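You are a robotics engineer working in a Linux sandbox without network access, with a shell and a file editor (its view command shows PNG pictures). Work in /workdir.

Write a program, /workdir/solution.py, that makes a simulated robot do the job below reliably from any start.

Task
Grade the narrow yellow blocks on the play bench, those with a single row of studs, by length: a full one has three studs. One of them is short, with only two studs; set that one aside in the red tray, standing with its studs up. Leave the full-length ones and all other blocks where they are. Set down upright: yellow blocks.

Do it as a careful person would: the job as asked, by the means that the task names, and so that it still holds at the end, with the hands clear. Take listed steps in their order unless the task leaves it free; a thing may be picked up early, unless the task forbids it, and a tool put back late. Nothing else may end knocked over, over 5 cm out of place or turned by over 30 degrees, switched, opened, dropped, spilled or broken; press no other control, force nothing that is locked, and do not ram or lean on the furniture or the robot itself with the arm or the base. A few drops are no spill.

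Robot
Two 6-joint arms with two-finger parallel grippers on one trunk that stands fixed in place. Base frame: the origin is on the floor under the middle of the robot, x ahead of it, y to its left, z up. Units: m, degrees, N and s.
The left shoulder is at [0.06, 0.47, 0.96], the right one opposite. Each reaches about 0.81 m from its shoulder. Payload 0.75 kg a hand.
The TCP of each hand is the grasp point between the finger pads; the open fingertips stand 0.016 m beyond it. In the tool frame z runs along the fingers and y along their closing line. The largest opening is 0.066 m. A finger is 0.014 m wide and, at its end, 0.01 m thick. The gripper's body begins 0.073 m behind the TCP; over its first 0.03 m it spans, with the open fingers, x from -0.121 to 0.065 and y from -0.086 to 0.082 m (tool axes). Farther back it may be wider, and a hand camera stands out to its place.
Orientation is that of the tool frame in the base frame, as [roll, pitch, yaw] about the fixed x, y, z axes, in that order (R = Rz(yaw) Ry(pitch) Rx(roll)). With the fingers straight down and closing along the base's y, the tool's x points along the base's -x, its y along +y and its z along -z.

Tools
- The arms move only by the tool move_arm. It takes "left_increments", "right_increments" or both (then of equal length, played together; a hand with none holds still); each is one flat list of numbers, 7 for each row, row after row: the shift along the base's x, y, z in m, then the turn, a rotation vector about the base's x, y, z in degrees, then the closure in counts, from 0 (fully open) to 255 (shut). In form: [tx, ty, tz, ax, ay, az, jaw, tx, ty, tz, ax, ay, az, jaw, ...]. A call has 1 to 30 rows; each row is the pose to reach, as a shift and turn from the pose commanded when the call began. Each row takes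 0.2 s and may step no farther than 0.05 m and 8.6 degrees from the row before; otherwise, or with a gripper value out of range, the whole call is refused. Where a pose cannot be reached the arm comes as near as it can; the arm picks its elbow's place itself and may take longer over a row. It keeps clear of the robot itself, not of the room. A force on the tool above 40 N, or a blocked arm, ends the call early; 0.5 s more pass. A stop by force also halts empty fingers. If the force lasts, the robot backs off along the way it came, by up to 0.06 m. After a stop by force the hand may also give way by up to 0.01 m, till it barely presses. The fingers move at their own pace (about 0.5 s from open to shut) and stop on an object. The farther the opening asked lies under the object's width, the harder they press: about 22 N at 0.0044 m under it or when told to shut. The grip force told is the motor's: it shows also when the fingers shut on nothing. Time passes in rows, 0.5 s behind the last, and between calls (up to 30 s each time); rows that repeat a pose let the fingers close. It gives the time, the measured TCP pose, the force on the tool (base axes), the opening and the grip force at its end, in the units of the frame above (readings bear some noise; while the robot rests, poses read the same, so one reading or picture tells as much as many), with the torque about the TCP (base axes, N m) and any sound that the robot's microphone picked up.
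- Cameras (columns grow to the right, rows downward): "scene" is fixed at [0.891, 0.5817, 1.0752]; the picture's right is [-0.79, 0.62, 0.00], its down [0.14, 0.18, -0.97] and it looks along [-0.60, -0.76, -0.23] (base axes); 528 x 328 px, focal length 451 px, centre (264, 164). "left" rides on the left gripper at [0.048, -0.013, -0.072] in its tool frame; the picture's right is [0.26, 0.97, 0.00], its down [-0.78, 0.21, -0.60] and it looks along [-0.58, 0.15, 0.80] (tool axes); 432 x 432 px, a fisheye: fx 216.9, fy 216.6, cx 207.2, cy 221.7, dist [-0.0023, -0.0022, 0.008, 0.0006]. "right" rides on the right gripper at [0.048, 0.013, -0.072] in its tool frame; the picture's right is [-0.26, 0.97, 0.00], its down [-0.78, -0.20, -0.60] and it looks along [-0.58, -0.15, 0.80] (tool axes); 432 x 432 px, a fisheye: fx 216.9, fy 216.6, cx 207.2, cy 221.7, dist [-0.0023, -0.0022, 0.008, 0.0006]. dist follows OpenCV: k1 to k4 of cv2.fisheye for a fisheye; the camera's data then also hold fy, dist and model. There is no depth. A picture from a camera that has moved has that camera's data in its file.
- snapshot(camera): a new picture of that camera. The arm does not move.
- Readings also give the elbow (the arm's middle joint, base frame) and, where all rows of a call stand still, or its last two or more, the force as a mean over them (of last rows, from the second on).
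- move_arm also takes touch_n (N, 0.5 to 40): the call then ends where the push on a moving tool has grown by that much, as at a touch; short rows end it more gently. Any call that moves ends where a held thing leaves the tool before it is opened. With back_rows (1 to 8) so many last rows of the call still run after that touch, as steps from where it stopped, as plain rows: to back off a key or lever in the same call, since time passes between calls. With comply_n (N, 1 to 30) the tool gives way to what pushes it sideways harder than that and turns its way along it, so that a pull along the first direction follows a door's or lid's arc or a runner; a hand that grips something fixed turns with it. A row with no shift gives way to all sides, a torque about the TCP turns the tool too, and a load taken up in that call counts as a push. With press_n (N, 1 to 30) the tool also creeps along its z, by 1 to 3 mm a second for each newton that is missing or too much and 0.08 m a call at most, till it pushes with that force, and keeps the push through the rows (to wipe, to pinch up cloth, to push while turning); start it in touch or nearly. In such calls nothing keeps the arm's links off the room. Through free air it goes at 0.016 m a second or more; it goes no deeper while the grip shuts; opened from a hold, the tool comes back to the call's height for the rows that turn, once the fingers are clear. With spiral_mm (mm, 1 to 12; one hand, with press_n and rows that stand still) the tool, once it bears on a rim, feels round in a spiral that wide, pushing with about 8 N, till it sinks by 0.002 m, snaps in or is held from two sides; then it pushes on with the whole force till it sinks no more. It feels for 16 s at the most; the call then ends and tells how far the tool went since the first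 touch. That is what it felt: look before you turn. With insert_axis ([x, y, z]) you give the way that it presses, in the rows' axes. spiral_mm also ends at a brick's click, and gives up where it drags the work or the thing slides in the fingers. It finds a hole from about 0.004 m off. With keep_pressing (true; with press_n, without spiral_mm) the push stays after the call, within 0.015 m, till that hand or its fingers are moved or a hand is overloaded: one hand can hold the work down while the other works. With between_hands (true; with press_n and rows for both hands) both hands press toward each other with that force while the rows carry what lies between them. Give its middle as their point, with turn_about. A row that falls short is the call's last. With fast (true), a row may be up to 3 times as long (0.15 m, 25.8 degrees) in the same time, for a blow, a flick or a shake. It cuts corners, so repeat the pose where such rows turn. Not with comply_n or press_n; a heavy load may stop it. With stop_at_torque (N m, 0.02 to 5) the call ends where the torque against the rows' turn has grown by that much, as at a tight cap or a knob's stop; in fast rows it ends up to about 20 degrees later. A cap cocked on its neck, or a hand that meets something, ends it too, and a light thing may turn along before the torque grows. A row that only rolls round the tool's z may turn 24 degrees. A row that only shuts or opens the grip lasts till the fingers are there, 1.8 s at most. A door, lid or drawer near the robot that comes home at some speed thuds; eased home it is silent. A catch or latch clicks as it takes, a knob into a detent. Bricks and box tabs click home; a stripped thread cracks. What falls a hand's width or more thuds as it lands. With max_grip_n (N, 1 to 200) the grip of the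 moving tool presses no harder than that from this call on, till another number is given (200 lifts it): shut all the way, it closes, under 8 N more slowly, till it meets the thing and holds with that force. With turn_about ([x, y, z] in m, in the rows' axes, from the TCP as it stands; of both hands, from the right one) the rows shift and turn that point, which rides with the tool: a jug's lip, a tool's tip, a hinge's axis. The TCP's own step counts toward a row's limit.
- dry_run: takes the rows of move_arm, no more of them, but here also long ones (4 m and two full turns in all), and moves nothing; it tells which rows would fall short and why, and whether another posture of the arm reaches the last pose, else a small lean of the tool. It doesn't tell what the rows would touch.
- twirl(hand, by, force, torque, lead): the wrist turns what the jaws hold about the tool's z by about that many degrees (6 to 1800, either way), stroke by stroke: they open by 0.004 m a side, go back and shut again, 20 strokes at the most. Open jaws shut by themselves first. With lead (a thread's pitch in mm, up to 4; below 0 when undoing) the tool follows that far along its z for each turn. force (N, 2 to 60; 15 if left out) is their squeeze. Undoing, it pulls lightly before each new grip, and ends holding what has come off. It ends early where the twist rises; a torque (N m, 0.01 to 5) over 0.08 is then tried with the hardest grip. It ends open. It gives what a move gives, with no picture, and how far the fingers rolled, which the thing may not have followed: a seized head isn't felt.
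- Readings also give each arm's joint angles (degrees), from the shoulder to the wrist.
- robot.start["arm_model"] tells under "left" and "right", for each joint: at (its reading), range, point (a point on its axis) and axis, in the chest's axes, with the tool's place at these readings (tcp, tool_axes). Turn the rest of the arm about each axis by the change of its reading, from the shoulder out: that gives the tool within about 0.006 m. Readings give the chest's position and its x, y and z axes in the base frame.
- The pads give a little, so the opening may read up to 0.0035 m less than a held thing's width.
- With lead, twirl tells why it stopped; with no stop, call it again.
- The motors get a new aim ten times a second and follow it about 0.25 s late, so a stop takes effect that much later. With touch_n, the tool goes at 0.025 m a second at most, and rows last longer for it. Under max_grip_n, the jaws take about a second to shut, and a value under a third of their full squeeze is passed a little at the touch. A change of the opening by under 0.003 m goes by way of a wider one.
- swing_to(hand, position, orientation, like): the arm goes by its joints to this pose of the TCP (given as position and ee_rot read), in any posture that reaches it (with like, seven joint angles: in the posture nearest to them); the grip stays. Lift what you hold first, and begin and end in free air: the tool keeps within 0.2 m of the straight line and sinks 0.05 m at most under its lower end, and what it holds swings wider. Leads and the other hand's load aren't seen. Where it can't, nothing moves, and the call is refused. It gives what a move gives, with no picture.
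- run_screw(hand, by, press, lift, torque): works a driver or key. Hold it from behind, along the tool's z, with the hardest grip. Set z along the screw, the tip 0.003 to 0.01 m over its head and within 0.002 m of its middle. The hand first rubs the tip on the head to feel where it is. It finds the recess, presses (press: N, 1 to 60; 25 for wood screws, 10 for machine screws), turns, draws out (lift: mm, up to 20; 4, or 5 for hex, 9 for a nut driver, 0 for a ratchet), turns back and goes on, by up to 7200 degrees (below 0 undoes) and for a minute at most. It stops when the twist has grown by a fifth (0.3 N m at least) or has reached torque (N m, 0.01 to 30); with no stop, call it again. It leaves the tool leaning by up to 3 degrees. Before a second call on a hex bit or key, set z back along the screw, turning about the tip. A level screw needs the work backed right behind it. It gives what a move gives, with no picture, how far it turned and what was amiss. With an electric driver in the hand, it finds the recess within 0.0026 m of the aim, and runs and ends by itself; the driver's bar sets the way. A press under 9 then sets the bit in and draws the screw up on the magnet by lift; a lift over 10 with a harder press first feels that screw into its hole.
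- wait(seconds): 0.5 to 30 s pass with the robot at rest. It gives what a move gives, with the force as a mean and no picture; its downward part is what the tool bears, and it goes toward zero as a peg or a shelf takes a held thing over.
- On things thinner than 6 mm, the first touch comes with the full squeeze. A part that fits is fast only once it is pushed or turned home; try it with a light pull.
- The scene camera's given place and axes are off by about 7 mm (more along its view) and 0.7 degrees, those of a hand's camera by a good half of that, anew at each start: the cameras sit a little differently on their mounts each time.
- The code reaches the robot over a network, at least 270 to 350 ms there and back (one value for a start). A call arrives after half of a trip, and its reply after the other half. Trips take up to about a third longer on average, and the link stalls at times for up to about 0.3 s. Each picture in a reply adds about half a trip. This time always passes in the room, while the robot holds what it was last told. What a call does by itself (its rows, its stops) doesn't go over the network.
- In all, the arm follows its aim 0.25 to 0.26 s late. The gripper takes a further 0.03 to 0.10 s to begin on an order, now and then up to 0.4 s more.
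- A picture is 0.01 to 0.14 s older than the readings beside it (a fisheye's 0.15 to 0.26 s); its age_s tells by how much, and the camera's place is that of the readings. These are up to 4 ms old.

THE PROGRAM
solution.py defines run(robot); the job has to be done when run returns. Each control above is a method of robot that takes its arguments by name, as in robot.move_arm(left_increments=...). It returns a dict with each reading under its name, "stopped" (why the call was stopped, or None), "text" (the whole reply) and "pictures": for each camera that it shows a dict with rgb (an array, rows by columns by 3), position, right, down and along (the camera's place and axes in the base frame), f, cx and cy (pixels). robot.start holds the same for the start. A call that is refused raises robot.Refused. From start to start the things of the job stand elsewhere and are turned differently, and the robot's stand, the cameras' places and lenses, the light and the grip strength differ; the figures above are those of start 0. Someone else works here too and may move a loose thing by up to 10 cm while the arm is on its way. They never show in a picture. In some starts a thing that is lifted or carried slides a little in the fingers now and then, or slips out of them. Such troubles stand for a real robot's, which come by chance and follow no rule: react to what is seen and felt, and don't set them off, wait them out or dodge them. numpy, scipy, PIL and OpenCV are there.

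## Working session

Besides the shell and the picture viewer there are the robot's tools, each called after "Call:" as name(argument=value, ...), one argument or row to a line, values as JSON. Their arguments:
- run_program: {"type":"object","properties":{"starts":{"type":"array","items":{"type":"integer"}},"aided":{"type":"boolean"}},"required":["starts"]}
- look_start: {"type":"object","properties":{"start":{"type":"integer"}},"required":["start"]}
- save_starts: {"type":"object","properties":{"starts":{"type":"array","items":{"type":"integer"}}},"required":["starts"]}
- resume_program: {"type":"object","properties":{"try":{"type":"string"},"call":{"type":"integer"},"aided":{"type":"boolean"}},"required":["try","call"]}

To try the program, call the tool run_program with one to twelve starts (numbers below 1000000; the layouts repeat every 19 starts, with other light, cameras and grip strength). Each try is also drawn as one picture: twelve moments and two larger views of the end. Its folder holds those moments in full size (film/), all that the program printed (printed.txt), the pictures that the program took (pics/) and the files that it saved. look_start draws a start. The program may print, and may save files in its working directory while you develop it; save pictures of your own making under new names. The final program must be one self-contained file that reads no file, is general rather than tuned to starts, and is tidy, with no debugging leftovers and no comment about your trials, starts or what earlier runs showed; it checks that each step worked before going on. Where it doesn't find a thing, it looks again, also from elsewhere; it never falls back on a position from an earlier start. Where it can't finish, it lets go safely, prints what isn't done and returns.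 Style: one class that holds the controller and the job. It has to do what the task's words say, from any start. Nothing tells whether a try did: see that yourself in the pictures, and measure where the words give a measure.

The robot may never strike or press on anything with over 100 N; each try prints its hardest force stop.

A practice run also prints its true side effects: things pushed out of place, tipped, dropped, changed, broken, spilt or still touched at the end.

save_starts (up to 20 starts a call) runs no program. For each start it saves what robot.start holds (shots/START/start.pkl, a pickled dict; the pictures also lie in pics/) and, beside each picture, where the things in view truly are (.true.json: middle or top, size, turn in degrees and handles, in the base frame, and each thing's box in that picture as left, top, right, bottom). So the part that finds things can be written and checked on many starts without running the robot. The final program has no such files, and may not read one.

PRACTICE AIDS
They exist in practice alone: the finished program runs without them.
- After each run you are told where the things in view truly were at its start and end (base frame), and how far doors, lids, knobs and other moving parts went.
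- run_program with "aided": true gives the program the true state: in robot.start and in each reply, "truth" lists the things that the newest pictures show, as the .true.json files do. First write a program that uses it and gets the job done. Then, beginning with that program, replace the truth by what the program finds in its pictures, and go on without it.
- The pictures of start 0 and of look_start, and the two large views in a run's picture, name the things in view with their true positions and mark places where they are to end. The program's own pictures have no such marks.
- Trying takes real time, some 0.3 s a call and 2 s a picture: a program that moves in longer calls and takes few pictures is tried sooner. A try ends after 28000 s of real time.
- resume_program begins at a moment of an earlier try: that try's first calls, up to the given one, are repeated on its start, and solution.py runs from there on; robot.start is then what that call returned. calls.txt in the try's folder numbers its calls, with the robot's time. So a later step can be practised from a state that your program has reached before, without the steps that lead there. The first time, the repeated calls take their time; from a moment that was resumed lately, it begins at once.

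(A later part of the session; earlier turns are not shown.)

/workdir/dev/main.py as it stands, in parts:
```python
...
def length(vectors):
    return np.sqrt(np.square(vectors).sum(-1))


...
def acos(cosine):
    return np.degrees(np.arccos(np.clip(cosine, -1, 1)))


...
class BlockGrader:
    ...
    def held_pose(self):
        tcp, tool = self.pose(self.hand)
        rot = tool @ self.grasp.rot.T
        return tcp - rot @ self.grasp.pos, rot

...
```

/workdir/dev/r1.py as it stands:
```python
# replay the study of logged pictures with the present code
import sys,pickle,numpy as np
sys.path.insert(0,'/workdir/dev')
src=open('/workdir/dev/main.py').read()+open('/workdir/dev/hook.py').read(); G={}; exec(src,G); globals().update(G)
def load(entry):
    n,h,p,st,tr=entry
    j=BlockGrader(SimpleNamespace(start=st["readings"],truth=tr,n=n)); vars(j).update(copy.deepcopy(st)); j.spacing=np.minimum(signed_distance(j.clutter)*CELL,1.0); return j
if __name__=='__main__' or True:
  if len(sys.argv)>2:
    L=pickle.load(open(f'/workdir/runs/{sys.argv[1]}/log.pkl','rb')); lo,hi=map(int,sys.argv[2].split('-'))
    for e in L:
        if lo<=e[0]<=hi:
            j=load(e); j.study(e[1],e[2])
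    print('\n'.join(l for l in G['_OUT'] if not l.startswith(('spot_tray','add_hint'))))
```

Call:
run_program(
  starts=[5,13,3,8,12,15],
  aided=true,
)

```text
start 5: the program ran to its end; ended at 195 s after 71 calls; force stops 0; side effects: none; picture: runs/015_start5/film.png
truly, at the start (base frame, m): two-stud block middle [0.47, -0.125, 0.789], turned -75.0 degrees; tray red top [0.427, 0.182, 0.764], turned 49.0 degrees; sorting tray middle [0.427, 0.182, 0.785], turned 49.0 degrees; three-stud block middle [0.455, -0.29, 0.789], turned -90.0 degrees; sorting tray middle [0.655, 0.19, 0.785], turned -91.0 degrees; square block middle [0.641, -0.024, 0.789], turned -42.0 degrees; left bench drawer middle [0.523, 0.145, 0.632], slid to 0.0 (shut 0.0, open 0.36)
truly, at the end (base frame, m): two-stud block middle [0.415, 0.182, 0.793], turned 79.0 degrees; tray red top [0.431, 0.184, 0.764], turned 49.0 degrees; three-stud block middle [0.426, -0.46, 0.776], turned -90.0 degrees; three-stud block middle [0.455, -0.29, 0.789], turned -90.0 degrees; sorting tray middle [0.431, 0.184, 0.785], turned 49.0 degrees
truly, parts that move: left bench drawer slides from 0 (shut) to 360 (open) mm: 0 at the start, 0 to 0 on the way, 0 at the end; middle bench drawer slides from 0 (shut) to 360 (open) mm: 0 at the start, 0 to 0 on the way, 0 at the end
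STAGED droptray block [0.412, 0.217, 0.78] yaw 47.0 tilt 90
Done: the short yellow block stands upright in the red tray.
calls 71 looks 9 clock 194.9 picks ['True', 'True'] lowers ['True'] stops 0

start 13: the program ran to its end; ended at 346 s after 110 calls; force stops 0; side effects: none; picture: runs/015_start13/film.png
truly, at the start (base frame, m): two-stud block middle [0.363, -0.105, 0.789], turned 120.0 degrees; tray red top [0.429, 0.135, 0.764], turned -63.0 degrees; sorting tray middle [0.429, 0.135, 0.785], turned -63.0 degrees; three-stud block middle [0.455, -0.34, 0.789], turned -90.0 degrees; square block middle [0.641, -0.074, 0.789], turned -42.0 degrees; eight-stud block middle [0.635, -0.207, 0.789], turned -102.0 degrees; square block middle [0.627, -0.341, 0.789], turned -53.0 degrees
truly, at the end (base frame, m): two-stud block middle [0.446, 0.147, 0.793], turned 32.0 degrees; tray red top [0.429, 0.135, 0.764], turned -63.0 degrees; three-stud block middle [0.426, -0.51, 0.776], turned -90.0 degrees; three-stud block middle [0.455, -0.34, 0.789], turned -90.0 degrees
truly, parts that move: left bench drawer slides from 0 (shut) to 360 (open) mm: 0 at the start, 0 to 0 on the way, 0 at the end; middle bench drawer slides from 0 (shut) to 360 (open) mm: 0 at the start, 0 to 0 on the way, 0 at the end
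STAGED dropbench block [0.389, -0.289, 0.789] yaw -104.0 tilt 180
Done: the short yellow block stands upright in the red tray.
calls 110 looks 15 clock 346.3 picks ['True', 'True', 'True'] lowers ['True', 'True'] stops 0

start 3: the program ran to its end; ended at 587 s after 216 calls; force stops 1, the hardest at 40 N; side effects: block yellowx2 was dropped, not set down; picture: runs/015_start3/film.png
truly, at the start (base frame, m): two-stud block middle [0.422, -0.089, 0.789], turned -108.0 degrees; tray red top [0.476, 0.199, 0.764], turned 43.0 degrees; sorting tray middle [0.476, 0.199, 0.785], turned 43.0 degrees; three-stud block middle [0.505, -0.29, 0.789], turned -90.0 degrees; eight-stud block middle [0.685, -0.157, 0.789], turned -102.0 degrees; square block middle [0.691, -0.024, 0.789], turned -42.0 degrees; sorting tray middle [0.705, 0.19, 0.785], turned -91.0 degrees; three-stud block middle [0.476, -0.46, 0.776], turned -90.0 degrees; square block middle [0.677, -0.291, 0.789], turned -53.0 degrees
truly, at the end (base frame, m): two-stud block middle [0.488, 0.202, 0.793], turned -135.0 degrees; tray red top [0.487, 0.198, 0.764], turned 42.0 degrees; three-stud block middle [0.476, -0.46, 0.776], turned -90.0 degrees; three-stud block middle [0.505, -0.29, 0.789], turned -90.0 degrees; sorting tray middle [0.487, 0.198, 0.785], turned 42.0 degrees
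truly, parts that move: left bench drawer slides from 0 (shut) to 360 (open) mm: 0 at the start, 0 to 0 on the way, 0 at the end; middle bench drawer slides from 0 (shut) to 360 (open) mm: 0 at the start, 0 to 0 on the way, 0 at the end
STAGED droptray block [0.457, 0.217, 0.78] yaw -79.0 tilt 90
Done: the short yellow block stands upright in the red tray.
calls 216 looks 30 clock 587.2 picks ['True', 'True', 'True', 'True', 'True', 'True'] lowers ['True', 'True', 'True', 'True'] stops 2

start 8: the program ran to its end; ended at 531 s after 211 calls; force stops 0; side effects: none; picture: runs/015_start8/film.png
truly, at the start (base frame, m): two-stud block middle [0.48, -0.155, 0.789], turned 47.0 degrees; tray red top [0.404, 0.005, 0.764], turned 81.0 degrees; three-stud block middle [0.455, -0.34, 0.789], turned -90.0 degrees; sorting tray middle [0.404, 0.005, 0.785], turned 81.0 degrees; three-stud block middle [0.426, -0.51, 0.776], turned -90.0 degrees; square block middle [0.627, -0.341, 0.789], turned -53.0 degrees; eight-stud block middle [0.635, -0.207, 0.789], turned -102.0 degrees; two-stud block middle [0.643, -0.445, 0.776], turned -92.0 degrees; square block middle [0.641, -0.074, 0.789], turned -42.0 degrees; sorting tray middle [0.655, 0.14, 0.785], turned -91.0 degrees; square block middle [0.632, -0.566, 0.789], turned -42.0 degrees; two-stud block middle [0.747, -0.314, 0.789], turned -90.0 degrees; left bench drawer middle [0.523, 0.095, 0.632], slid to 0.0 (shut 0.0, open 0.36); three-stud block middle [0.75, -0.212, 0.789], turned -127.0 degrees; three-stud block middle [0.749, -0.425, 0.776], turned -118.0 degrees
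truly, at the end (base frame, m): two-stud block middle [0.409, 0.024, 0.793], turned 88.0 degrees; tray red top [0.406, 0.008, 0.764], turned 81.0 degrees; three-stud block middle [0.426, -0.51, 0.776], turned -90.0 degrees; three-stud block middle [0.455, -0.344, 0.789], turned -92.0 degrees
truly, parts that move: left bench drawer slides from 0 (shut) to 360 (open) mm: 0 at the start, 0 to 0 on the way, 0 at the end
STAGED droptray block [0.395, 0.05, 0.78] yaw 99.0 tilt 90
Done: the short yellow block stands upright in the red tray.
calls 211 looks 28 clock 531.0 picks ['True', 'True', 'True', 'True', 'True', 'True', 'True'] lowers ['True', 'True', 'True', 'True'] stops 2

start 12: the program ran to its end; ended at 381 s after 145 calls; force stops 0; side effects: none; picture: runs/015_start12/film.png
truly, at the start (base frame, m): two-stud block middle [0.348, -0.051, 0.789], turned 66.0 degrees; tray red top [0.419, 0.195, 0.764], turned 28.0 degrees; sorting tray middle [0.419, 0.195, 0.785], turned 28.0 degrees; three-stud block middle [0.455, -0.24, 0.789], turned -90.0 degrees; sorting tray middle [0.655, 0.24, 0.785], turned -91.0 degrees
truly, at the end (base frame, m): two-stud block middle [0.424, 0.196, 0.793], turned 29.0 degrees; tray red top [0.419, 0.196, 0.764], turned 29.0 degrees; three-stud block middle [0.426, -0.41, 0.776], turned -90.0 degrees; three-stud block middle [0.455, -0.24, 0.789], turned -90.0 degrees; sorting tray middle [0.419, 0.196, 0.785], turned 29.0 degrees
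truly, parts that move: left bench drawer slides from 0 (shut) to 360 (open) mm: 0 at the start, 0 to 0 on the way, 0 at the end; middle bench drawer slides from 0 (shut) to 360 (open) mm: 0 at the start, 0 to 0 on the way, 0 at the end
STAGED droptray block [0.411, 0.227, 0.78] yaw -46.0 tilt 90
Done: the short yellow block stands upright in the red tray.
calls 145 looks 19 clock 381.0 picks ['True', 'True', 'True', 'True'] lowers ['True', 'True', 'True'] stops 0

start 15: the program ran to its end; ended at 438 s after 173 calls; force stops 0; side effects: none; picture: runs/015_start15/film.png
truly, at the start (base frame, m): two-stud block middle [0.435, -0.141, 0.789], turned -10.0 degrees; tray red top [0.373, 0.024, 0.764], turned -42.0 degrees; three-stud block middle [0.405, -0.34, 0.789], turned -90.0 degrees; square block middle [0.577, -0.341, 0.789], turned -53.0 degrees; eight-stud block middle [0.585, -0.207, 0.789], turned -102.0 degrees; sorting tray middle [0.373, 0.024, 0.785], turned -42.0 degrees; three-stud block middle [0.376, -0.51, 0.776], turned -90.0 degrees; two-stud block middle [0.593, -0.445, 0.776], turned -92.0 degrees; two-stud block middle [0.697, -0.314, 0.789], turned -90.0 degrees; square block middle [0.591, -0.074, 0.789], turned -42.0 degrees; three-stud block middle [0.7, -0.212, 0.789], turned -127.0 degrees; square block middle [0.582, -0.566, 0.789], turned -42.0 degrees; three-stud block middle [0.699, -0.425, 0.776], turned -118.0 degrees; square block middle [0.699, -0.082, 0.789], turned -70.0 degrees; eight-stud block middle [0.703, -0.564, 0.789], turned -46.0 degrees; sorting tray middle [0.605, 0.14, 0.785], turned -91.0 degrees
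truly, at the end (base frame, m): two-stud block middle [0.371, 0.009, 0.793], turned -134.0 degrees; tray red top [0.372, 0.025, 0.764], turned -43.0 degrees; three-stud block middle [0.376, -0.51, 0.776], turned -90.0 degrees; three-stud block middle [0.405, -0.34, 0.789], turned -90.0 degrees; square block middle [0.577, -0.341, 0.789], turned -53.0 degrees; square block middle [0.582, -0.566, 0.789], turned -42.0 degrees; two-stud block middle [0.593, -0.445, 0.776], turned -92.0 degrees
STAGED dropbench block [0.458, -0.246, 0.776] yaw -114.0 tilt 90
Done: the short yellow block stands upright in the red tray.
calls 173 looks 21 clock 437.6 picks ['True', 'True', 'True', 'True', 'True'] lowers ['True', 'True', 'True', 'True'] stops 0
```

```bash
cd /workdir; grep -v '^study\|add_hint\|spot_tray' runs/015_start3/trace.txt | sed -n '/STAGED/,$p' | grep -v '   #' | cut -c1-170; grep -B6 -A6 STOPPED runs/015_start3/trace.txt | cut -c1-260
```

```text
STAGED droptray block [0.457, 0.217, 0.78] yaw -79.0 tilt 90
spot_block on its side [458 222 763] yaw 100 c23 o0.96 f0.99 b1.00 s65 lean[2.2 -0.3] ERR[1 5] -1 tilt 90 
search == True (1.9s)
choose_grasp hand=left needs=block cost=20.5[16 6 29] [461 206 785] tilt -7 roll -0 yaw -80 gap 19 (3.8s)
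spot_block on its side [462 215 763] yaw 101 c33 o0.95 f0.99 b1.00 s72 lean[-0.6 -1.1] ERR[5 -2] 0 tilt 90 
choose_grasp hand=left needs=block cost=24.0[16 6 29] [465 199 785] tilt 15 roll 0 yaw 101 gap 19 (3.5s)
spot_block on its side [459 213 763] yaw 101 c23 o0.97 f0.99 b1.00 s68 lean[-1.9 -2.4] ERR[2 -4] -0 tilt 90 
choose_grasp hand=left needs=block cost=19.4[16 6 29] [462 197 785] tilt 15 roll 0 yaw 101 gap 18 (3.5s)
spot_block on its side [452 188 762] yaw 101 c34 o0.97 f0.99 b1.00 s97 lean[-0.5 -2.6] ERR[-0 1] 0 tilt 90 
choose_grasp hand=left needs=block cost=155.3[-16 6 29] [449 204 785] tilt 0 roll -0 yaw -79 gap 7 (3.6s)
spot_block on its side [460 179 766] yaw 101 c44 o0.95 f0.98 b1.00 s70 lean[-3.9 -3.5] ERR[8 -8] -0 tilt 90 
choose_grasp hand=left needs=block cost=40.8[-16 6 29] [457 195 788] tilt 8 roll -0 yaw -79 gap 14 (3.3s)
spot_block on its side [457 186 764] yaw 100 c42 o0.97 f0.98 b0.95 s91 lean[0.8 -2.9] ERR[5 -1] -1 tilt 90 
choose_grasp hand=left needs=block cost=67.4[-16 6 29] [454 203 786] tilt 0 roll -0 yaw -80 gap 10 (3.5s)
reach_round == True 
grip == True 
spot_block upside down [442 192 760] yaw 154 c26 o0.96 f0.99 b1.00 s56 lean[1.1 0.9] ERR[1 3] -1 tilt 180 
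search == True (1.8s)
choose_grasp hand=left needs=block cost=17.7[0 0 27] [442 192 791] tilt -22 roll 0 yaw -26 gap 10 (3.5s)
spot_block upside down [442 192 762] yaw 154 c40 o0.96 f0.98 b1.00 s65 lean[1.0 1.2] ERR[1 3] -1 tilt 180 
choose_grasp hand=left needs=block cost=18.8[0 0 27] [442 192 793] tilt -23 roll 0 yaw -26 gap 9 (3.5s)
spot_block upside down [441 190 762] yaw 154 c21 o0.97 f0.99 b1.00 s81 lean[-1.1 3.7] ERR[-0 1] -1 tilt 180 
choose_grasp hand=left needs=block cost=21.8[0 0 27] [441 190 793] tilt -23 roll 0 yaw -26 gap 8 (3.6s)
reach_round == True 
grip == True 
choose_stand hand=left rest=upside down needs=None cost=14.1 [440 30 789] tilt -23 roll 0 yaw -150 gap 29 (3.8s)
choose_stand hand=left rest=upside down needs=None cost=14.2 [440 30 789] tilt -23 roll 0 yaw -150 gap 25 (3.4s)
choose_stand hand=left rest=upside down needs=None cost=14.0 [440 30 789] tilt -23 roll 0 yaw -150 gap 27 (3.2s)
lower == True 
spot_block upside down [442 37 754] yaw 30 c18 o0.97 f0.99 b1.00 s58 lean[4.6 1.8] ERR[-1 7] -0 tilt 180 
search == True (1.7s)
choose_grasp hand=right needs=block cost=10.5[0 0 27] [442 37 785] tilt 53 roll -0 yaw 30 gap 20 (3.6s)
unmoved_block used 
spot_block upside down [444 38 759] yaw 31 c63 o0.74 f1.00 b0.83 s61 lean[-2.8 0.0] ERR[1 8] 1 tilt 180 
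choose_grasp hand=right needs=block cost=12.7[0 0 27] [444 38 790] tilt 53 roll -0 yaw 31 gap 19 (3.8s)
unmoved_block used 
spot_block upside down [445 37 760] yaw 30 c59 o0.85 f1.00 b0.86 s118 lean[-2.0 -1.4] ERR[2 7] -0 tilt 180 (3.1s)
choose_grasp hand=right needs=block cost=10.3[0 0 27] [445 37 791] tilt 53 roll -0 yaw 30 gap 20 (4.5s)
reach_round == True 
grip == True 
choose_stand hand=right rest=on end needs=None cost=8.4 [420 -32 793] tilt -37 roll 0 yaw -90 gap 21 (3.8s)
choose_stand hand=right rest=on end needs=None cost=8.0 [420 -32 793] tilt -37 roll 0 yaw -90 gap 21 (3.7s)
choose_stand hand=right rest=on end needs=None cost=11.8 [420 -32 793] tilt -37 roll 0 yaw -90 gap 21 (3.6s)
lower == True 
spot_block on end [430 -14 759] yaw 88 c10 o0.97 f1.00 b1.00 s55 lean[0.7 0.3] ERR[4 1] -2 tilt 90 
search == True (1.7s)
choose_grasp hand=left needs=block cost=7.8[0 0 27] [430 -16 792] tilt -8 roll -1 yaw 88 gap 35 (3.8s)
spot_block on end [421 -11 756] yaw 90 c21 o0.96 f1.00 b1.00 s60 lean[0.4 1.1] ERR[-5 4] -0 tilt 90 
choose_grasp hand=left needs=block cost=8.0[0 0 27] [421 -13 789] tilt -7 roll 0 yaw 90 gap 36 (3.5s)
move FAILED to [421 -13 844] 
spot_block on end [425 -13 758] yaw 90 c25 o0.97 f0.99 b1.00 s85 lean[-0.3 -2.8] ERR[-1 2] 0 tilt 90 
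choose_grasp hand=left needs=block cost=7.8[0 0 27] [425 -15 791] tilt -9 roll -1 yaw 90 gap 35 (3.9s)
spot_block on end [426 -13 758] yaw 90 c15 o0.97 f1.00 b1.00 s76 lean[-0.5 -2.2] ERR[-0 2] -0 tilt 90 
choose_grasp hand=left needs=block cost=9.4[0 0 27] [426 -15 791] tilt -9 roll -1 yaw 90 gap 34 (3.9s)
reach_round == True 
grip == True 
choose_stand hand=left rest=on end needs=None cost=7.6 [442 9 791] tilt -7 roll 0 yaw 165 gap 36 (3.5s)
choose_stand hand=left rest=on end needs=None cost=7.2 [442 9 791] tilt -7 roll 0 yaw 165 gap 32 (3.1s)
choose_stand hand=left rest=on end needs=None cost=7.2 [442 9 791] tilt -7 roll 0 yaw 165 gap 32 (3.0s)
lower == True 
spot_block on end [447 12 756] yaw 163 c15 o0.94 f0.99 b0.90 s55 lean[1.5 -0.1] ERR[6 3] -2 tilt 90 
search == True (1.8s)
choose_grasp hand=left needs=block cost=4.4[0 0 27] [449 12 789] tilt 52 roll 0 yaw -17 gap 20 (3.6s)
unmoved_block used 
spot_block on end [446 12 756] yaw 165 c98 o0.80 f0.98 b0.99 s58 lean[-2.0 2.0] ERR[5 3] 0 tilt 90 (4.7s)
choose_grasp hand=left needs=block cost=4.0[0 0 27] [448 12 789] tilt 52 roll 0 yaw -15 gap 22 (3.8s)
spot_block on end [447 11 759] yaw 168 c29 o0.98 f1.00 b0.97 s105 lean[-3.4 -0.6] ERR[6 2] 3 tilt 90 
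choose_grasp hand=left needs=block cost=4.6[0 0 27] [449 11 792] tilt 53 roll 0 yaw -12 gap 22 (3.7s)
reach_round == True 
grip == True 
choose_stand hand=left rest=upright needs=tray cost=2.3 [491 201 789] tilt -38 roll 0 yaw 45 gap 14 (3.4s)
search == True 
choose_stand hand=left rest=upright needs=tray cost=2.7 [485 200 794] tilt -38 roll -0 yaw -135 gap 13 (3.3s)
choose_stand hand=left rest=upright needs=tray cost=2.5 [479 195 792] tilt -38 roll -0 yaw -135 gap 13 (3.3s)
choose_stand hand=left rest=upright needs=tray cost=2.4 [481 197 792] tilt -38 roll -0 yaw -135 gap 13 (3.3s)
lower == True 
spot_block upright [485 210 761] yaw 44 c23 o0.96 f0.99 b1.00 s52 lean[4.4 2.9] ERR[-3 8] -1 tilt 0 
search == True (1.7s)
travel FAILED to [515 207 890] 
   #21 mv r rows 4 t=66.0 [508 182 920] cmd [0 0 0] F [7.4 9.1 -0.1] w 0.0661  heard: thud
   #22 mv r rows 4 t=67.7 [508 182 920] cmd [0 0 0] F [6.8 8.4 0.8] w 0.0661  
   #23 mv r rows 30 t=68.7 [506 180 908] cmd [-223 -616 149] F [21.4 22.4 -11.1] w 0.0661  right hand out of reach, approached as far as the arm can: row 1 (row 1: joint 6 at its end (1 is at the shoulder); short by 0.014 m and 2.0 degrees)
   #24 mv r rows 2 t=69.8 [505 180 905] cmd [-5 -16 6] F [23.6 26.8 -11.2] w 0.0661  right hand out of reach, approached as far as the arm can: row 1 (row 1: joint 6 at its end (1 is at the shoulder); short by 0.018 m and 5.0 degrees)
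   #25 mv r rows 17 t=74.3 [506 179 914] cmd [-3 0 8] F [20.5 31.1 -11.1] w 0.0661  
   #26 mv r rows 30 t=75.4 [504 177 922] cmd [-226 -629 144] F [-18.6 -29.6 6.0] w 0.0661 STOPPED stopped in row 2 (right hand): the force on the tool passed its limit at 40 N (the readings are from after the stop); the commanded pose is now the measured one s
   #27 mv r rows 30 t=82.2 [280 -448 1071] cmd [-225 -627 143] F [1.2 0.0 -10.0] w 0.0661  stops so far: 1, the hardest at 40 N
   #28 mv r rows 1 t=83.3 [280 -448 1072] cmd [0 0 0] F [2.0 0.6 -8.4] w 0.0661  stops so far: 1, the hardest at 40 N
   #29 mv l rows 14 t=86.9 [517 210 895] cmd [241 -243 -164] F [-17.7 10.3 -2.9] w 0.0661  stops so far: 1, the hardest at 40 N
spot_tray upright [476 201 763] yaw 43 c33 o0.99 f0.99 b0.81 s206 lean[-0.8 0.5] ERR[-0 1] -0 tilt None 
spot_block on its side [458 216 764] yaw 101 c24 o0.96 f0.99 b1.00 s73 lean[-1.0 -0.2] ERR[1 -1] 0 tilt 90 
study #30 left lean [0.4 0.7] bench 0.760 mount [6 -2 -10] 84 (2.1s)
--
   #52 mv l rows 2 t=162.0 [454 202 800] cmd [-0 -2 -8] F [4.0 -2.2 5.6] w 0.0661  stops so far: 1, the hardest at 40 N
   #53 mv l rows 2 t=163.3 [453 202 792] cmd [-0 1 -8] F [2.2 -3.3 4.8] w 0.0661  stops so far: 1, the hardest at 40 N
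   #54 mv l rows 2 t=164.5 [455 202 787] cmd [6 -2 -2] F [-11.8 7.7 3.7] w 0.0661  stops so far: 1, the hardest at 40 N
reach_round == True 
   #55 mv l rows 4 t=166.4 [457 201 786] cmd [0 0 0] F [-4.0 2.1 4.2] w 0.0572  stops so far: 1, the hardest at 40 N
grip == True 
   #56 mv l rows 7 t=169.6 [459 201 879] cmd [2 -1 110] F [7.2 -6.2 2.1] w 0.0000 STOPPED stopped in row 7 (left hand): the held thing left the tool; the commanded pose is now the measured one stops so far: 1, the hardest at 40 N stopped in row 7 (left hand): 
   #57 mv l rows 2 t=170.8 [456 202 877] cmd [-4 -0 9] F [15.7 -9.5 -3.4] w 0.0000  stops so far: 1, the hardest at 40 N
   #58 mv l rows 9 t=173.5 [460 200 911] cmd [7 -2 37] F [5.5 -3.3 -6.0] w 0.0000  stops so far: 1, the hardest at 40 N
   #59 mv l rows 4 t=175.5 [461 200 913] cmd [0 0 0] F [2.4 -1.6 -5.5] w 0.0662  stops so far: 1, the hardest at 40 N
spot_tray upright [482 199 764] yaw 42 c4 o0.99 f1.00 b0.82 s175 lean[-0.2 0.7] ERR[-1 1] -1 tilt None 
spot_block upside down [442 192 760] yaw 154 c26 o0.96 f0.99 b1.00 s56 lean[1.1 0.9] ERR[1 3] -1 tilt 180 
study #60 left lean [0.5 0.6] bench 0.756 mount [6 -2 -10] 84 (1.8s)
```

```bash
cd /workdir; grep -v '^study\|add_hint\|spot_tray' runs/015_start3/trace.txt | tail -62 | cut -c1-200
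```

```text
   #166 mv l rows 2 t=457.5 [441 11 805] cmd [-0 0 -4] F [2.2 -3.2 4.8] w 0.0320  stops so far: 1, the hardest at 40 N
   #167 mv l rows 2 t=458.7 [441 11 804] cmd [-0 0 -4] F [0.1 0.0 9.5] w 0.0320  stops so far: 1, the hardest at 40 N
   #168 mv l rows 2 t=460.0 [441 11 804] cmd [-0 0 -4] F [9.3 -12.4 14.2] w 0.0320  stops so far: 1, the hardest at 40 N
   #169 mv l rows 2 t=461.2 [442 10 805] cmd [-0 0 -4] F [2.0 -1.8 15.5] w 0.0320  stops so far: 1, the hardest at 40 N
   #170 mv l rows 1 t=462.3 [442 10 805] cmd [0 0 9] F [-9.5 10.7 4.2] w 0.0320  stops so far: 1, the hardest at 40 N
lower == True 
   #171 mv l rows 4 t=465.0 [442 10 805] cmd [0 0 0] F [2.0 -1.8 -0.3] w 0.0660  stops so far: 1, the hardest at 40 N
   #172 mv l rows 6 t=467.0 [442 10 867] cmd [3 -5 92] F [-0.6 1.3 -7.7] w 0.0660  stops so far: 1, the hardest at 40 N
   #173 mv l rows 26 t=473.1 [436 15 925] cmd [-6 10 37] F [-9.6 9.0 -2.1] w 0.0660  stops so far: 1, the hardest at 40 N
   #174 mv l rows 3 t=474.6 [436 18 885] cmd [0 1 -34] F [11.3 -13.6 2.2] w 0.0660  stops so far: 1, the hardest at 40 N
   #175 mv l rows 3 t=476.1 [439 15 913] cmd [2 -5 44] F [2.6 -1.8 -5.8] w 0.0660  stops so far: 1, the hardest at 40 N
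spot_block on end [447 12 756] yaw 163 c15 o0.94 f0.99 b0.90 s55 lean[1.5 -0.1] ERR[6 3] -2 tilt 90 
search == True (1.8s)
choose_grasp hand=left needs=block cost=4.4[0 0 27] [449 12 789] tilt 52 roll 0 yaw -17 gap 20 (3.6s)
   #177 mv l rows 14 t=485.6 [373 35 874] cmd [-66 21 -51] F [3.2 -14.6 -6.8] w 0.0660  stops so far: 1, the hardest at 40 N
unmoved_block used 
spot_block on end [446 12 756] yaw 165 c98 o0.80 f0.98 b0.99 s58 lean[-2.0 2.0] ERR[5 3] 0 tilt 90 (4.7s)
choose_grasp hand=left needs=block cost=4.0[0 0 27] [448 12 789] tilt 52 roll 0 yaw -15 gap 22 (3.8s)
   #179 mv l rows 11 t=498.4 [447 12 845] cmd [76 -24 -42] F [-7.4 12.3 4.2] w 0.0660  stops so far: 1, the hardest at 40 N
spot_block on end [447 11 759] yaw 168 c29 o0.98 f1.00 b0.97 s105 lean[-3.4 -0.6] ERR[6 2] 3 tilt 90 
choose_grasp hand=left needs=block cost=4.6[0 0 27] [449 11 792] tilt 53 roll 0 yaw -12 gap 22 (3.7s)
   #181 mv l rows 4 t=506.5 [448 11 845] cmd [0 0 0] F [-1.1 2.6 3.0] w 0.0621  stops so far: 1, the hardest at 40 N
   #182 mv l rows 2 t=507.7 [448 13 837] cmd [-1 0 -8] F [-6.0 13.9 3.2] w 0.0621  stops so far: 1, the hardest at 40 N
   #183 mv l rows 2 t=509.0 [449 12 829] cmd [0 -3 -8] F [-7.0 11.4 5.6] w 0.0621  stops so far: 1, the hardest at 40 N
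   #184 mv l rows 2 t=510.2 [449 10 822] cmd [1 0 -8] F [-5.3 8.0 6.1] w 0.0621  stops so far: 1, the hardest at 40 N
   #185 mv l rows 2 t=511.5 [449 10 815] cmd [-1 2 -9] F [-1.9 1.1 4.3] w 0.0621  stops so far: 1, the hardest at 40 N
   #186 mv l rows 2 t=512.7 [449 11 808] cmd [0 1 -7] F [-3.3 4.8 4.6] w 0.0621  stops so far: 1, the hardest at 40 N
   #187 mv l rows 2 t=514.0 [449 12 800] cmd [-1 -1 -8] F [-2.6 4.1 5.4] w 0.0621  stops so far: 1, the hardest at 40 N
   #188 mv l rows 2 t=515.2 [447 13 790] cmd [-0 -1 -8] F [-6.3 9.8 6.7] w 0.0621  stops so far: 1, the hardest at 40 N
reach_round == True 
   #189 mv l rows 4 t=517.1 [448 11 791] cmd [0 0 0] F [-1.1 2.5 4.8] w 0.0319  stops so far: 1, the hardest at 40 N
grip == True 
   #190 mv l rows 8 t=519.6 [448 11 884] cmd [3 -0 119] F [-0.6 0.7 -9.0] w 0.0319  stops so far: 1, the hardest at 40 N
choose_stand hand=left rest=upright needs=tray cost=2.3 [491 201 789] tilt -38 roll 0 yaw 45 gap 14 (3.4s)
   #191 mv l rows 21 t=528.2 [552 260 907] cmd [101 252 -1] F [-25.3 3.2 -1.7] w 0.0319  stops so far: 1, the hardest at 40 N
   #193 mv l rows 16 t=533.6 [489 202 906] cmd [-62 -59 13] F [19.5 -10.9 -0.4] w 0.0319  stops so far: 1, the hardest at 40 N
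search == True 
choose_stand hand=left rest=upright needs=tray cost=2.7 [485 200 794] tilt -38 roll -0 yaw -135 gap 13 (3.3s)
   #195 mv l rows 19 t=542.8 [425 140 908] cmd [-65 -62 -0] F [9.6 -14.7 -1.8] w 0.0319  stops so far: 1, the hardest at 40 N
choose_stand hand=left rest=upright needs=tray cost=2.5 [479 195 792] tilt -38 roll -0 yaw -135 gap 13 (3.3s)
   #197 mv l rows 11 t=550.3 [478 195 875] cmd [53 58 -51] F [1.6 -2.2 5.5] w 0.0321  stops so far: 1, the hardest at 40 N
   #198 mv l rows 2 t=551.6 [480 196 872] cmd [4 -2 1] F [-10.9 11.4 1.7] w 0.0321  stops so far: 1, the hardest at 40 N
choose_stand hand=left rest=upright needs=tray cost=2.4 [481 197 792] tilt -38 roll -0 yaw -135 gap 13 (3.3s)
   #200 mv l rows 7 t=558.2 [478 198 818] cmd [-2 4 -58] F [0.9 -3.1 4.6] w 0.0321  stops so far: 1, the hardest at 40 N
   #201 mv l rows 2 t=559.4 [478 198 813] cmd [-0 0 -4] F [1.5 -2.8 5.5] w 0.0321  stops so far: 1, the hardest at 40 N
   #202 mv l rows 2 t=560.7 [478 198 810] cmd [-0 0 -4] F [1.3 -2.1 4.9] w 0.0321  stops so far: 1, the hardest at 40 N
   #203 mv l rows 2 t=561.9 [478 199 806] cmd [-0 0 -4] F [2.5 -2.6 5.0] w 0.0321  stops so far: 1, the hardest at 40 N
   #204 mv l rows 2 t=563.2 [478 199 801] cmd [-0 0 -4] F [2.2 -3.8 4.4] w 0.0321  stops so far: 1, the hardest at 40 N
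   #205 mv l rows 2 t=564.5 [477 199 796] cmd [-0 0 -4] F [-2.1 1.7 4.9] w 0.0321  stops so far: 1, the hardest at 40 N
   #206 mv l rows 2 t=565.7 [477 199 793] cmd [0 -0 -4] F [-1.1 -0.5 4.7] w 0.0321  stops so far: 1, the hardest at 40 N
   #207 mv l rows 2 t=567.0 [478 199 792] cmd [0 -0 -4] F [-3.9 1.8 7.6] w 0.0321  stops so far: 1, the hardest at 40 N
   #208 mv l rows 2 t=568.2 [479 199 791] cmd [0 -0 -4] F [-9.6 7.0 10.6] w 0.0321  stops so far: 1, the hardest at 40 N
   #209 mv l rows 2 t=569.5 [481 198 791] cmd [0 -0 -4] F [-4.3 2.2 12.7] w 0.0321  stops so far: 1, the hardest at 40 N
   #210 mv l rows 1 t=570.5 [481 198 791] cmd [0 0 7] F [-1.0 0.6 6.0] w 0.0321  stops so far: 1, the hardest at 40 N
lower == True 
   #211 mv l rows 4 t=572.8 [481 198 791] cmd [0 0 0] F [-6.4 7.3 -0.6] w 0.0522  stops so far: 1, the hardest at 40 N
   #212 mv l rows 7 t=575.0 [480 198 870] cmd [3 -4 102] F [-0.6 1.5 -8.4] w 0.0522  stops so far: 1, the hardest at 40 N
   #213 mv l rows 19 t=579.7 [481 197 908] cmd [-1 3 36] F [15.9 -11.0 -2.0] w 0.0522  stops so far: 1, the hardest at 40 N
   #214 mv l rows 4 t=581.5 [481 197 908] cmd [0 0 0] F [14.9 -10.3 -1.3] w 0.0660  stops so far: 1, the hardest at 40 N
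spot_block upright [485 210 761] yaw 44 c23 o0.96 f0.99 b1.00 s52 lean[4.4 2.9] ERR[-3 8] -1 tilt 0 
search == True (1.7s)
   #216 mv l rows 13 t=587.2 [282 448 1074] cmd [-204 253 148] F [10.1 -2.0 4.5] w 0.0660  stops so far: 1, the hardest at 40 N
```

```bash
cd /workdir; for s in 8 12 15; do echo "=== $s"; grep -v '^study\|add_hint\|spot_tray' runs/015_start$s/trace.txt | sed -n '/STAGED/,$p' | awk '/^choose_/{c=$0; next} /^spot_block/{b=$0; next} /STOPPED|thud/{print; next} /^   #/{m=$0; next} /^grip/{print b; print c; print m; print; next} /^lower/{print c; print m; print; next} /^search/{print b; next} /used|reach_round/{next} {print}' | cut -c1-170; done
```

```text
=== 8
STAGED droptray block [0.395, 0.05, 0.78] yaw 99.0 tilt 90
spot_block on its side [393 44 765] yaw 97 c24 o0.96 f0.99 b1.00 s71 lean[-0.2 -0.2] ERR[-2 -6] -2 tilt 90 
spot_block on its side [395 48 760] yaw 103 c21 o0.98 f1.00 b0.99 s92 lean[-1.9 -0.4] ERR[0 -2] 4 tilt 90 
choose_grasp hand=right needs=block cost=54.1[16 6 29] [399 32 783] tilt 30 roll 0 yaw 103 gap 14 
   #48 mv r rows 4 t=138.4 [400 33 783] cmd [0 0 0] F [-1.3 -1.9 4.3] w 0.0569  
grip == True 
choose_stand hand=right rest=on its side needs=None cost=24.4 [484 -166 779] tilt 30 roll 0 yaw 105 gap 14 
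   #66 mv r rows 1 t=169.8 [486 -164 780] cmd [0 0 7] F [-9.8 -4.9 7.1] w 0.0568  
lower == True 
spot_block on its side [488 -149 760] yaw 101 c10 o0.97 f1.00 b1.00 s63 lean[-0.4 -1.4] ERR[3 -3] 2 tilt 90 
spot_block on its side [485 -148 755] yaw 101 c28 o0.97 f0.99 b0.99 s87 lean[-2.4 0.6] ERR[-0 -2] 2 tilt 90 
choose_grasp hand=right needs=block cost=18.9[16 6 29] [488 -164 778] tilt -30 roll -0 yaw -79 gap 13 (1.6s)
   #84 mv r rows 4 t=212.1 [489 -164 777] cmd [0 0 0] F [-6.4 -3.5 5.9] w 0.0572  
grip == True 
   #85 mv r rows 7 t=215.1 [488 -164 870] cmd [2 1 116] F [0.3 0.7 0.4] w 0.0000 STOPPED stopped in row 7 (right hand): the held thing left the tool; the commanded pose i
spot_block on its side [485 -230 754] yaw 54 c32 o0.95 f0.99 b1.00 s63 lean[3.4 0.8] ERR[5 5] 2 tilt 90 
spot_block on its side [483 -237 758] yaw 54 c23 o0.97 f1.00 b0.96 s92 lean[-0.3 -0.5] ERR[3 -2] 2 tilt 90 
choose_grasp hand=right needs=block cost=19.9[-16 6 29] [493 -223 781] tilt -23 roll 0 yaw 54 gap 10 (3.3s)
   #101 mv r rows 4 t=255.8 [494 -223 780] cmd [0 0 0] F [-6.6 -3.1 5.5] w 0.0571  
grip == True 
   #102 mv r rows 7 t=258.3 [495 -223 874] cmd [1 2 116] F [4.5 1.7 0.8] w 0.0000 STOPPED stopped in row 7 (right hand): the held thing left the tool; the commanded pose 
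spot_block on its side [494 -219 759] yaw 62 c13 o0.97 f1.00 b1.00 s63 lean[-0.6 -0.6] ERR[6 -1] 3 tilt 90 
spot_block on its side [491 -219 758] yaw 61 c19 o0.97 f1.00 b0.96 s92 lean[-0.3 0.7] ERR[3 -1] 2 tilt 90 
choose_grasp hand=right needs=block cost=21.5[-16 6 29] [499 -205 781] tilt -20 roll -2 yaw 62 gap 16 (3.7s)
   #118 mv r rows 4 t=297.9 [499 -206 780] cmd [0 0 0] F [-14.6 -10.1 4.9] w 0.0570  
grip == True 
choose_stand hand=right rest=on end needs=None cost=16.4 [420 -136 808] tilt 67 roll 0 yaw 90 gap 15 (2.9s)
   #137 mv r rows 1 t=345.0 [423 -133 812] cmd [0 0 8] F [0.0 -1.1 3.3] w 0.0570  
lower == True 
spot_block on end [427 -134 756] yaw 1 c9 o0.97 f1.00 b1.00 s55 lean[-0.4 1.4] ERR[3 -0] 2 tilt 90 
spot_block on end [425 -137 757] yaw 2 c14 o0.98 f1.00 b1.00 s75 lean[-0.7 1.1] ERR[1 -3] 3 tilt 90 
choose_grasp hand=right needs=block cost=10.6[-16 6 29] [425 -143 806] tilt 0 roll 0 yaw 92 gap 25 (3.7s)
   #154 mv r rows 4 t=391.0 [426 -143 807] cmd [0 0 0] F [4.3 3.2 7.5] w 0.0571  
grip == True 
choose_stand hand=right rest=on end needs=None cost=8.5 [480 -216 806] tilt 0 roll 0 yaw 90 gap 53 (3.2s)
   #170 mv r rows 1 t=424.9 [478 -216 812] cmd [0 0 9] F [-1.6 -0.3 10.4] w 0.0567  
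lower == True 
spot_block on end [484 -210 756] yaw 179 c7 o0.97 f1.00 b1.00 s54 lean[0.8 0.2] ERR[2 -0] 2 tilt 90 
spot_block on end [490 -211 760] yaw 176 c116 o0.77 f0.99 b0.66 s108 lean[1.4 -0.1] ERR[8 -1] -1 tilt 90 (3.6s)
choose_grasp hand=right needs=block cost=5.8[0 0 27] [492 -211 793] tilt 52 roll 0 yaw -4 gap 22 (3.6s)
   #187 mv r rows 4 t=471.7 [492 -210 794] cmd [0 0 0] F [-7.4 -6.7 5.1] w 0.0326  
grip == True 
choose_stand hand=right rest=upright needs=tray cost=6.1 [406 7 791] tilt -38 roll 0 yaw -90 gap 9 (3.1s)
   #204 mv r rows 1 t=510.5 [407 11 788] cmd [0 0 7] F [-7.6 -7.8 4.7] w 0.0321  
lower == True 
spot_block upright [410 22 761] yaw 90 c6 o0.98 f1.00 b1.00 s55 lean[-1.2 0.8] ERR[1 -2] 2 tilt 0 
=== 12
STAGED droptray block [0.411, 0.227, 0.78] yaw -46.0 tilt 90
spot_block on its side [404 228 765] yaw 134 c22 o0.96 f0.99 b1.00 s65 lean[-0.2 2.6] ERR[-7 1] -0 tilt 90 
spot_block on its side [411 224 764] yaw 134 c24 o0.97 f0.99 b0.99 s97 lean[-1.5 -0.8] ERR[0 -3] -0 tilt 90 
choose_grasp hand=left needs=block cost=21.7[-16 6 29] [423 213 786] tilt -7 roll 0 yaw -46 gap 20 (3.6s)
   #40 mv l rows 4 t=114.3 [423 212 788] cmd [0 0 0] F [-2.2 0.6 5.6] w 0.0569  
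grip == True 
choose_stand hand=left rest=on its side needs=None cost=15.2 [372 18 782] tilt -7 roll 0 yaw -45 gap 25 (2.8s)
   #56 mv l rows 1 t=147.2 [373 18 785] cmd [0 0 6] F [7.8 -9.2 10.6] w 0.0568  
lower == True 
spot_block on its side [361 31 762] yaw 133 c18 o0.96 f1.00 b1.00 s67 lean[-0.3 -1.8] ERR[3 -1] -1 tilt 90 
spot_block on its side [360 40 757] yaw 132 c16 o0.97 f1.00 b1.00 s67 lean[0.7 0.9] ERR[2 8] -2 tilt 90 
spot_block on its side [355 35 750] yaw 134 c34 o0.97 f1.00 b0.84 s105 lean[1.5 -0.7] ERR[-3 3] -0 tilt 90 (2.0s)
choose_grasp hand=right needs=block cost=13.1[-16 6 29] [367 23 772] tilt 45 roll -0 yaw 134 gap 17 (3.6s)
   #85 mv r rows 4 t=230.8 [366 24 772] cmd [0 0 0] F [-14.7 -14.1 6.0] w 0.0566  
grip == True 
choose_stand hand=right rest=on end needs=None cost=8.7 [360 4 799] tilt -45 roll 0 yaw -90 gap 19 (3.2s)
   #101 mv r rows 1 t=270.6 [360 7 805] cmd [0 0 8] F [-2.7 -3.0 5.6] w 0.0566  
lower == True 
spot_block on end [368 18 758] yaw 176 c10 o0.98 f1.00 b1.00 s58 lean[-1.4 1.2] ERR[0 5] -3 tilt 90 
spot_block on end [370 17 759] yaw 0 c33 o0.98 f0.99 b1.00 s111 lean[-0.4 0.8] ERR[2 4] 1 tilt 90 
choose_grasp hand=left needs=block cost=4.3[0 0 27] [372 17 792] tilt 53 roll 0 yaw 0 gap 22 (3.5s)
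   #120 mv l rows 4 t=324.4 [372 18 791] cmd [0 0 0] F [-5.8 16.4 5.0] w 0.0318  
grip == True 
choose_stand hand=left rest=upright needs=tray cost=1.9 [424 196 797] tilt -38 roll -0 yaw 30 gap 14 (3.0s)
   #139 mv l rows 1 t=364.8 [425 194 791] cmd [0 0 6] F [-8.0 2.5 5.7] w 0.0318  
lower == True 
spot_block upright [426 203 762] yaw 29 c19 o0.96 f0.99 b1.00 s54 lean[4.0 -0.3] ERR[2 7] 0 tilt 0 
=== 15
STAGED dropbench block [0.458, -0.246, 0.776] yaw -114.0 tilt 90
spot_block on its side [460 -251 764] yaw 64 c13 o0.97 f1.00 b1.00 s64 lean[-0.8 -1.6] ERR[2 -5] -2 tilt 90 
spot_block on its side [459 -249 762] yaw 64 c20 o0.98 f1.00 b0.99 s93 lean[1.3 -0.2] ERR[1 -3] -2 tilt 90 
choose_grasp hand=right needs=block cost=17.2[16 6 29] [451 -264 785] tilt 0 roll 0 yaw 64 gap 23 (4.2s)
   #49 mv r rows 4 t=141.7 [450 -264 784] cmd [0 0 0] F [-2.8 0.5 5.3] w 0.0565  
grip == True 
choose_stand hand=right rest=on its side needs=None cost=14.9 [456 -166 785] tilt 0 roll 0 yaw 75 gap 28 (4.2s)
   #65 mv r rows 1 t=176.7 [456 -166 784] cmd [0 0 8] F [-3.2 -1.7 8.2] w 0.0565  
lower == True 
spot_block on its side [466 -153 764] yaw 74 c12 o0.97 f1.00 b1.00 s66 lean[-0.4 -2.1] ERR[5 -8] -2 tilt 90 
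spot_block on its side [465 -145 767] yaw 76 c23 o0.98 f1.00 b0.97 s104 lean[-2.0 0.9] ERR[4 0] -0 tilt 90 (2.6s)
choose_grasp hand=right needs=block cost=12.0[16 6 29] [461 -161 789] tilt 45 roll 0 yaw 76 gap 17 (5.2s)
   #82 mv r rows 4 t=225.4 [462 -160 789] cmd [0 0 0] F [-3.8 -1.8 5.6] w 0.0569  
grip == True 
choose_stand hand=right rest=on end needs=None cost=8.2 [442 -224 816] tilt -45 roll 0 yaw 75 gap 18 (4.7s)
   #98 mv r rows 1 t=265.5 [442 -225 817] cmd [0 0 7] F [9.9 10.2 9.6] w 0.0569  
lower == True 
spot_block on end [441 -230 763] yaw 167 c8 o0.97 f1.00 b1.00 s55 lean[1.7 0.3] ERR[-0 -5] -1 tilt 90 
spot_block on end [452 -240 763] yaw 164 c65 o0.84 f1.00 b0.75 s111 lean[1.9 2.3] ERR[11 -15] -4 tilt 90 
choose_grasp hand=right needs=block cost=7.0[0 0 27] [454 -240 796] tilt 53 roll 0 yaw -16 gap 22 (4.5s)
   #115 mv r rows 4 t=313.2 [454 -241 795] cmd [0 0 0] F [-4.9 -6.6 5.4] w 0.0318  
grip == True 
choose_stand hand=right rest=upright needs=None cost=4.6 [420 -170 790] tilt -38 roll -0 yaw -60 gap 15 (4.1s)
   #130 mv r rows 1 t=351.6 [419 -168 796] cmd [0 0 8] F [-8.1 -4.6 8.3] w 0.0321  
lower == True 
spot_block upright [416 -174 764] yaw 119 c9 o0.97 f1.00 b1.00 s58 lean[1.7 -0.2] ERR[1 -6] -1 tilt 0 
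spot_block upright [414 -172 762] yaw 119 c21 o0.98 f0.99 b1.00 s83 lean[1.9 0.6] ERR[-1 -4] -1 tilt 0 
choose_grasp hand=right needs=block cost=0.8[0 0 27] [414 -172 789] tilt 0 roll 0 yaw 119 gap 32 
   #148 mv r rows 4 t=392.7 [415 -172 789] cmd [0 0 0] F [-8.4 -5.7 2.9] w 0.0318  
grip == True 
choose_stand hand=right rest=upright needs=tray cost=0.2 [374 1 798] tilt 0 roll 0 yaw 45 gap 33 
   #167 mv r rows 1 t=423.9 [375 4 794] cmd [0 0 8] F [-8.7 -13.5 7.6] w 0.0320  
lower == True 
spot_block upright [371 -3 769] yaw 45 c12 o0.97 f1.00 b1.00 s58 lean[-1.9 1.2] ERR[-0 -12] -1 tilt 0 
```

```bash
cd /workdir; export OMP_NUM_THREADS=1; cat > dev/p3.py <<'E'
import sys; a=sys.argv[1:]; sys.argv=sys.argv[:1]
exec(open('/workdir/dev/r1.py').read())
np.set_printoptions(suppress=True,precision=1,linewidth=170)
import glob
for run in a:
  for f in sorted(glob.glob(f'/workdir/runs/{run}/log.pkl')):
    L=pickle.load(open(f,'rb')); out=[]
    for k,e in enumerate(L):
        j=load(e)
        if j.grasp is None or (k+1<len(L) and L[k+1][3]['grasp'] is not None): continue
        p,r=j.held_pose(); c=p+r[:,2]*.029
        t=[t for t in e[4] or [] if t['name']=='two-stud block' and length(np.array(t['centre'])-c)<.06]
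        if t: out.append('#%d tilt %s/%.0f d%s'%(e[0],t[0].get('tilt'),acos(r[2,2]),G['_mm'](np.array(t[0]['centre'])-c)))
    print(f[14:-8],' | '.join(out))
E
python dev/p3.py '015*' '014*' '013*' '011*'
```

```text
015_start12 #45 tilt 90/90 d[-1 3 -3] | #91 tilt 89/90 d[6 -4 4] | #126 tilt 3/0 d[-1 1 -0]
015_start13 #55 tilt 89/90 d[-6 0 -2] | #92 tilt 3/0 d[3 11 -5]
015_start15 #54 tilt 91/90 d[-0 6 -2] | #87 tilt 90/90 d[0 6 -8] | #120 tilt 5/0 d[-2 -1 -8] | #153 tilt 2/2 d[-4 5 -4]
015_start3 #80 tilt 178/180 d[3 0 -2] | #118 tilt 96/90 d[4 18 8] | #162 tilt 97/92 d[-2 -0 -11] | #199 tilt 7/0 d[3 0 3]
015_start5 #53 tilt 10/0 d[5 10 -1]
015_start8 #54 tilt 94/91 d[2 2 2] | #126 tilt 84/89 d[1 -6 0] | #160 tilt 91/90 d[1 1 -3] | #192 tilt 9/0 d[2 13 8]
014_start0 
014_start10 #51 tilt 178/2 d[-5 4 -11] | #93 tilt 92/92 d[-1 5 -8] | #125 tilt 90/90 d[-3 6 1] | #159 tilt 1/0 d[-2 6 7]
014_start16 #50 tilt 2/4 d[2 -3 -5]
014_start2 #45 tilt 3/4 d[-1 0 -2]
013_start10 #40 tilt 2/0 d[-4 3 2] | #117 tilt 2/3 d[-3 8 5]
013_start18 #29 tilt 1/0 d[-1 -3 1] | #101 tilt 2/1 d[-1 -0 0]
013_start9 #50 tilt 1/0 d[1 5 -5] | #125 tilt 11/5 d[1 0 -3]
011_start11 #22 tilt 3/2 d[5 0 4]
011_start17 #22 tilt 1/1 d[-2 6 2] | #60 tilt 3/0 d[-4 -0 3]
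011_start18 #22 tilt 1/0 d[2 -3 1]
011_start3 #27 tilt 5/2 d[-0 1 1] | #63 tilt 1/0 d[-0 -0 -8]
011_start9 #21 tilt 9/4 d[-0 2 -0]
```

```bash
cd /workdir; printf 'def run(robot):\n    robot.wait(seconds=1)\n' > solution.py; sed -n '170,177p' runs/015_start3/calls.txt
```

```text
170 462.3 s move_arm
171 465.0 s move_arm
172 467.0 s move_arm
173 473.1 s move_arm
174 474.6 s move_arm
175 476.1 s move_arm
176 476.4 s snapshot
177 485.6 s move_arm
```

Call:
resume_program(
  try="015_start3",
  call=175,
  aided=true,
)

```text
start 3: the program ran to its end; ended at 471 s after 1 calls; force stops 1, the hardest at 40 N; side effects: block yellowx2 tipped; block yellowx2 was dropped, not set down; picture: runs/016_start3/film.png
truly, at the start (base frame, m): two-stud block middle [0.422, -0.089, 0.789], turned -108.0 degrees; tray red top [0.476, 0.199, 0.764], turned 43.0 degrees; sorting tray middle [0.476, 0.199, 0.785], turned 43.0 degrees; three-stud block middle [0.505, -0.29, 0.789], turned -90.0 degrees; eight-stud block middle [0.685, -0.157, 0.789], turned -102.0 degrees; square block middle [0.691, -0.024, 0.789], turned -42.0 degrees; sorting tray middle [0.705, 0.19, 0.785], turned -91.0 degrees; three-stud block middle [0.476, -0.46, 0.776], turned -90.0 degrees; square block middle [0.677, -0.291, 0.789], turned -53.0 degrees
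truly, at the end (base frame, m): two-stud block middle [0.473, 0.21, 0.78], turned 63.0 degrees; tray red top [0.478, 0.197, 0.764], turned 43.0 degrees; sorting tray middle [0.478, 0.197, 0.785], turned 43.0 degrees; square block middle [0.691, -0.024, 0.789], turned -42.0 degrees; eight-stud block middle [0.685, -0.157, 0.789], turned -102.0 degrees; three-stud block middle [0.505, -0.29, 0.789], turned -90.0 degrees; left bench drawer middle [0.573, 0.145, 0.632], slid to 0.0 (shut 0.0, open 0.36); sorting tray middle [0.705, 0.19, 0.785], turned -91.0 degrees; three-stud block middle [0.476, -0.46, 0.776], turned -90.0 degrees; square block middle [0.799, -0.032, 0.789], turned -70.0 degrees; square block middle [0.677, -0.291, 0.789], turned -53.0 degrees; three-stud block middle [0.8, -0.162, 0.789], turned -127.0 degrees
truly, parts that move: left bench drawer slides from 0 (shut) to 360 (open) mm: 0 at the start, 0 to 0 on the way, 0 at the end; middle bench drawer slides from 0 (shut) to 360 (open) mm: 0 at the start, 0 to 0 on the way, 0 at the end
```

```bash
cd /workdir; for d in runs/014_* runs/015_*; do [ -f $d/trace.txt ] && { echo -n "$d: "; awk '/STAGED/{exit} /w 0.03/{last=$0; getline nx; keep=nx} END{print keep}' $d/trace.txt | cut -c1-130; }; done; grep -h "thud" runs/01[45]_*/trace.txt | cut -c1-120
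```

```text
runs/014_start0:    #33 mv r rows 7 t=122.5 [596 128 975] cmd [1 5 -51] F [1.3 -7.2 -2.4] w 0.0322  right hand out of reach, approached as far as t
runs/014_start10:    #23 mv r rows 7 t=89.3 [463 -92 899] cmd [69 25 -1] F [-17.5 -25.5 -1.1] w 0.0321  
runs/014_start16:    #24 mv r rows 8 t=101.1 [422 -136 904] cmd [-25 28 2] F [-9.6 -22.8 3.2] w 0.0324  
runs/014_start2:    #19 mv r rows 3 t=72.6 [565 -266 893] cmd [-14 -9 6] F [23.5 6.6 -2.8] w 0.0323  
runs/015_start12:    #22 mv l rows 10 t=68.3 [424 206 913] cmd [66 251 14] F [18.0 -13.8 -2.2] w 0.0320  
runs/015_start13:    #18 mv l rows 7 t=60.3 [387 -109 898] cmd [20 12 -14] F [1.7 -2.5 3.8] w 0.0322  
runs/015_start15:    #31 mv r rows 8 t=94.6 [455 -114 893] cmd [42 28 -14] F [-25.7 -11.8 -0.2] w 0.0322  
runs/015_start3:    #20 mv r rows 3 t=63.3 [508 182 920] cmd [1 15 -4] F [-23.1 -25.3 6.3] w 0.0320  right hand out of reach, approached as far as 
runs/015_start5:    #19 mv r rows 13 t=57.2 [453 170 898] cmd [-16 285 3] F [-10.0 -23.3 6.5] w 0.0323  
runs/015_start8:    #23 mv r rows 9 t=74.2 [411 3 905] cmd [-62 166 -1] F [-4.8 -7.5 4.3] w 0.0317  
   #34 mv r rows 4 t=124.3 [596 128 977] cmd [0 0 0] F [0.4 1.6 -1.1] w 0.0659  heard: thud
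   #20 mv r rows 4 t=74.4 [565 -266 893] cmd [0 0 0] F [11.8 2.6 -3.8] w 0.0659  heard: thud
   #23 mv l rows 4 t=70.1 [423 207 914] cmd [0 0 0] F [8.2 -7.0 -2.4] w 0.0657  heard: thud
   #21 mv r rows 4 t=66.0 [508 182 920] cmd [0 0 0] F [7.4 9.1 -0.1] w 0.0661  heard: thud
   #24 mv r rows 4 t=76.1 [411 2 904] cmd [0 0 0] F [-5.9 -8.3 4.8] w 0.0656  heard: thud
```

```bash
cd /workdir; (cat dev/main.py dev/hook.py dev/stage_hook.py; echo "SEED=0; KINDS=['neighbour']; GAPS=[.006,.012,.02]; RESTART=True") > solution.py
```

```text
(no output)
```

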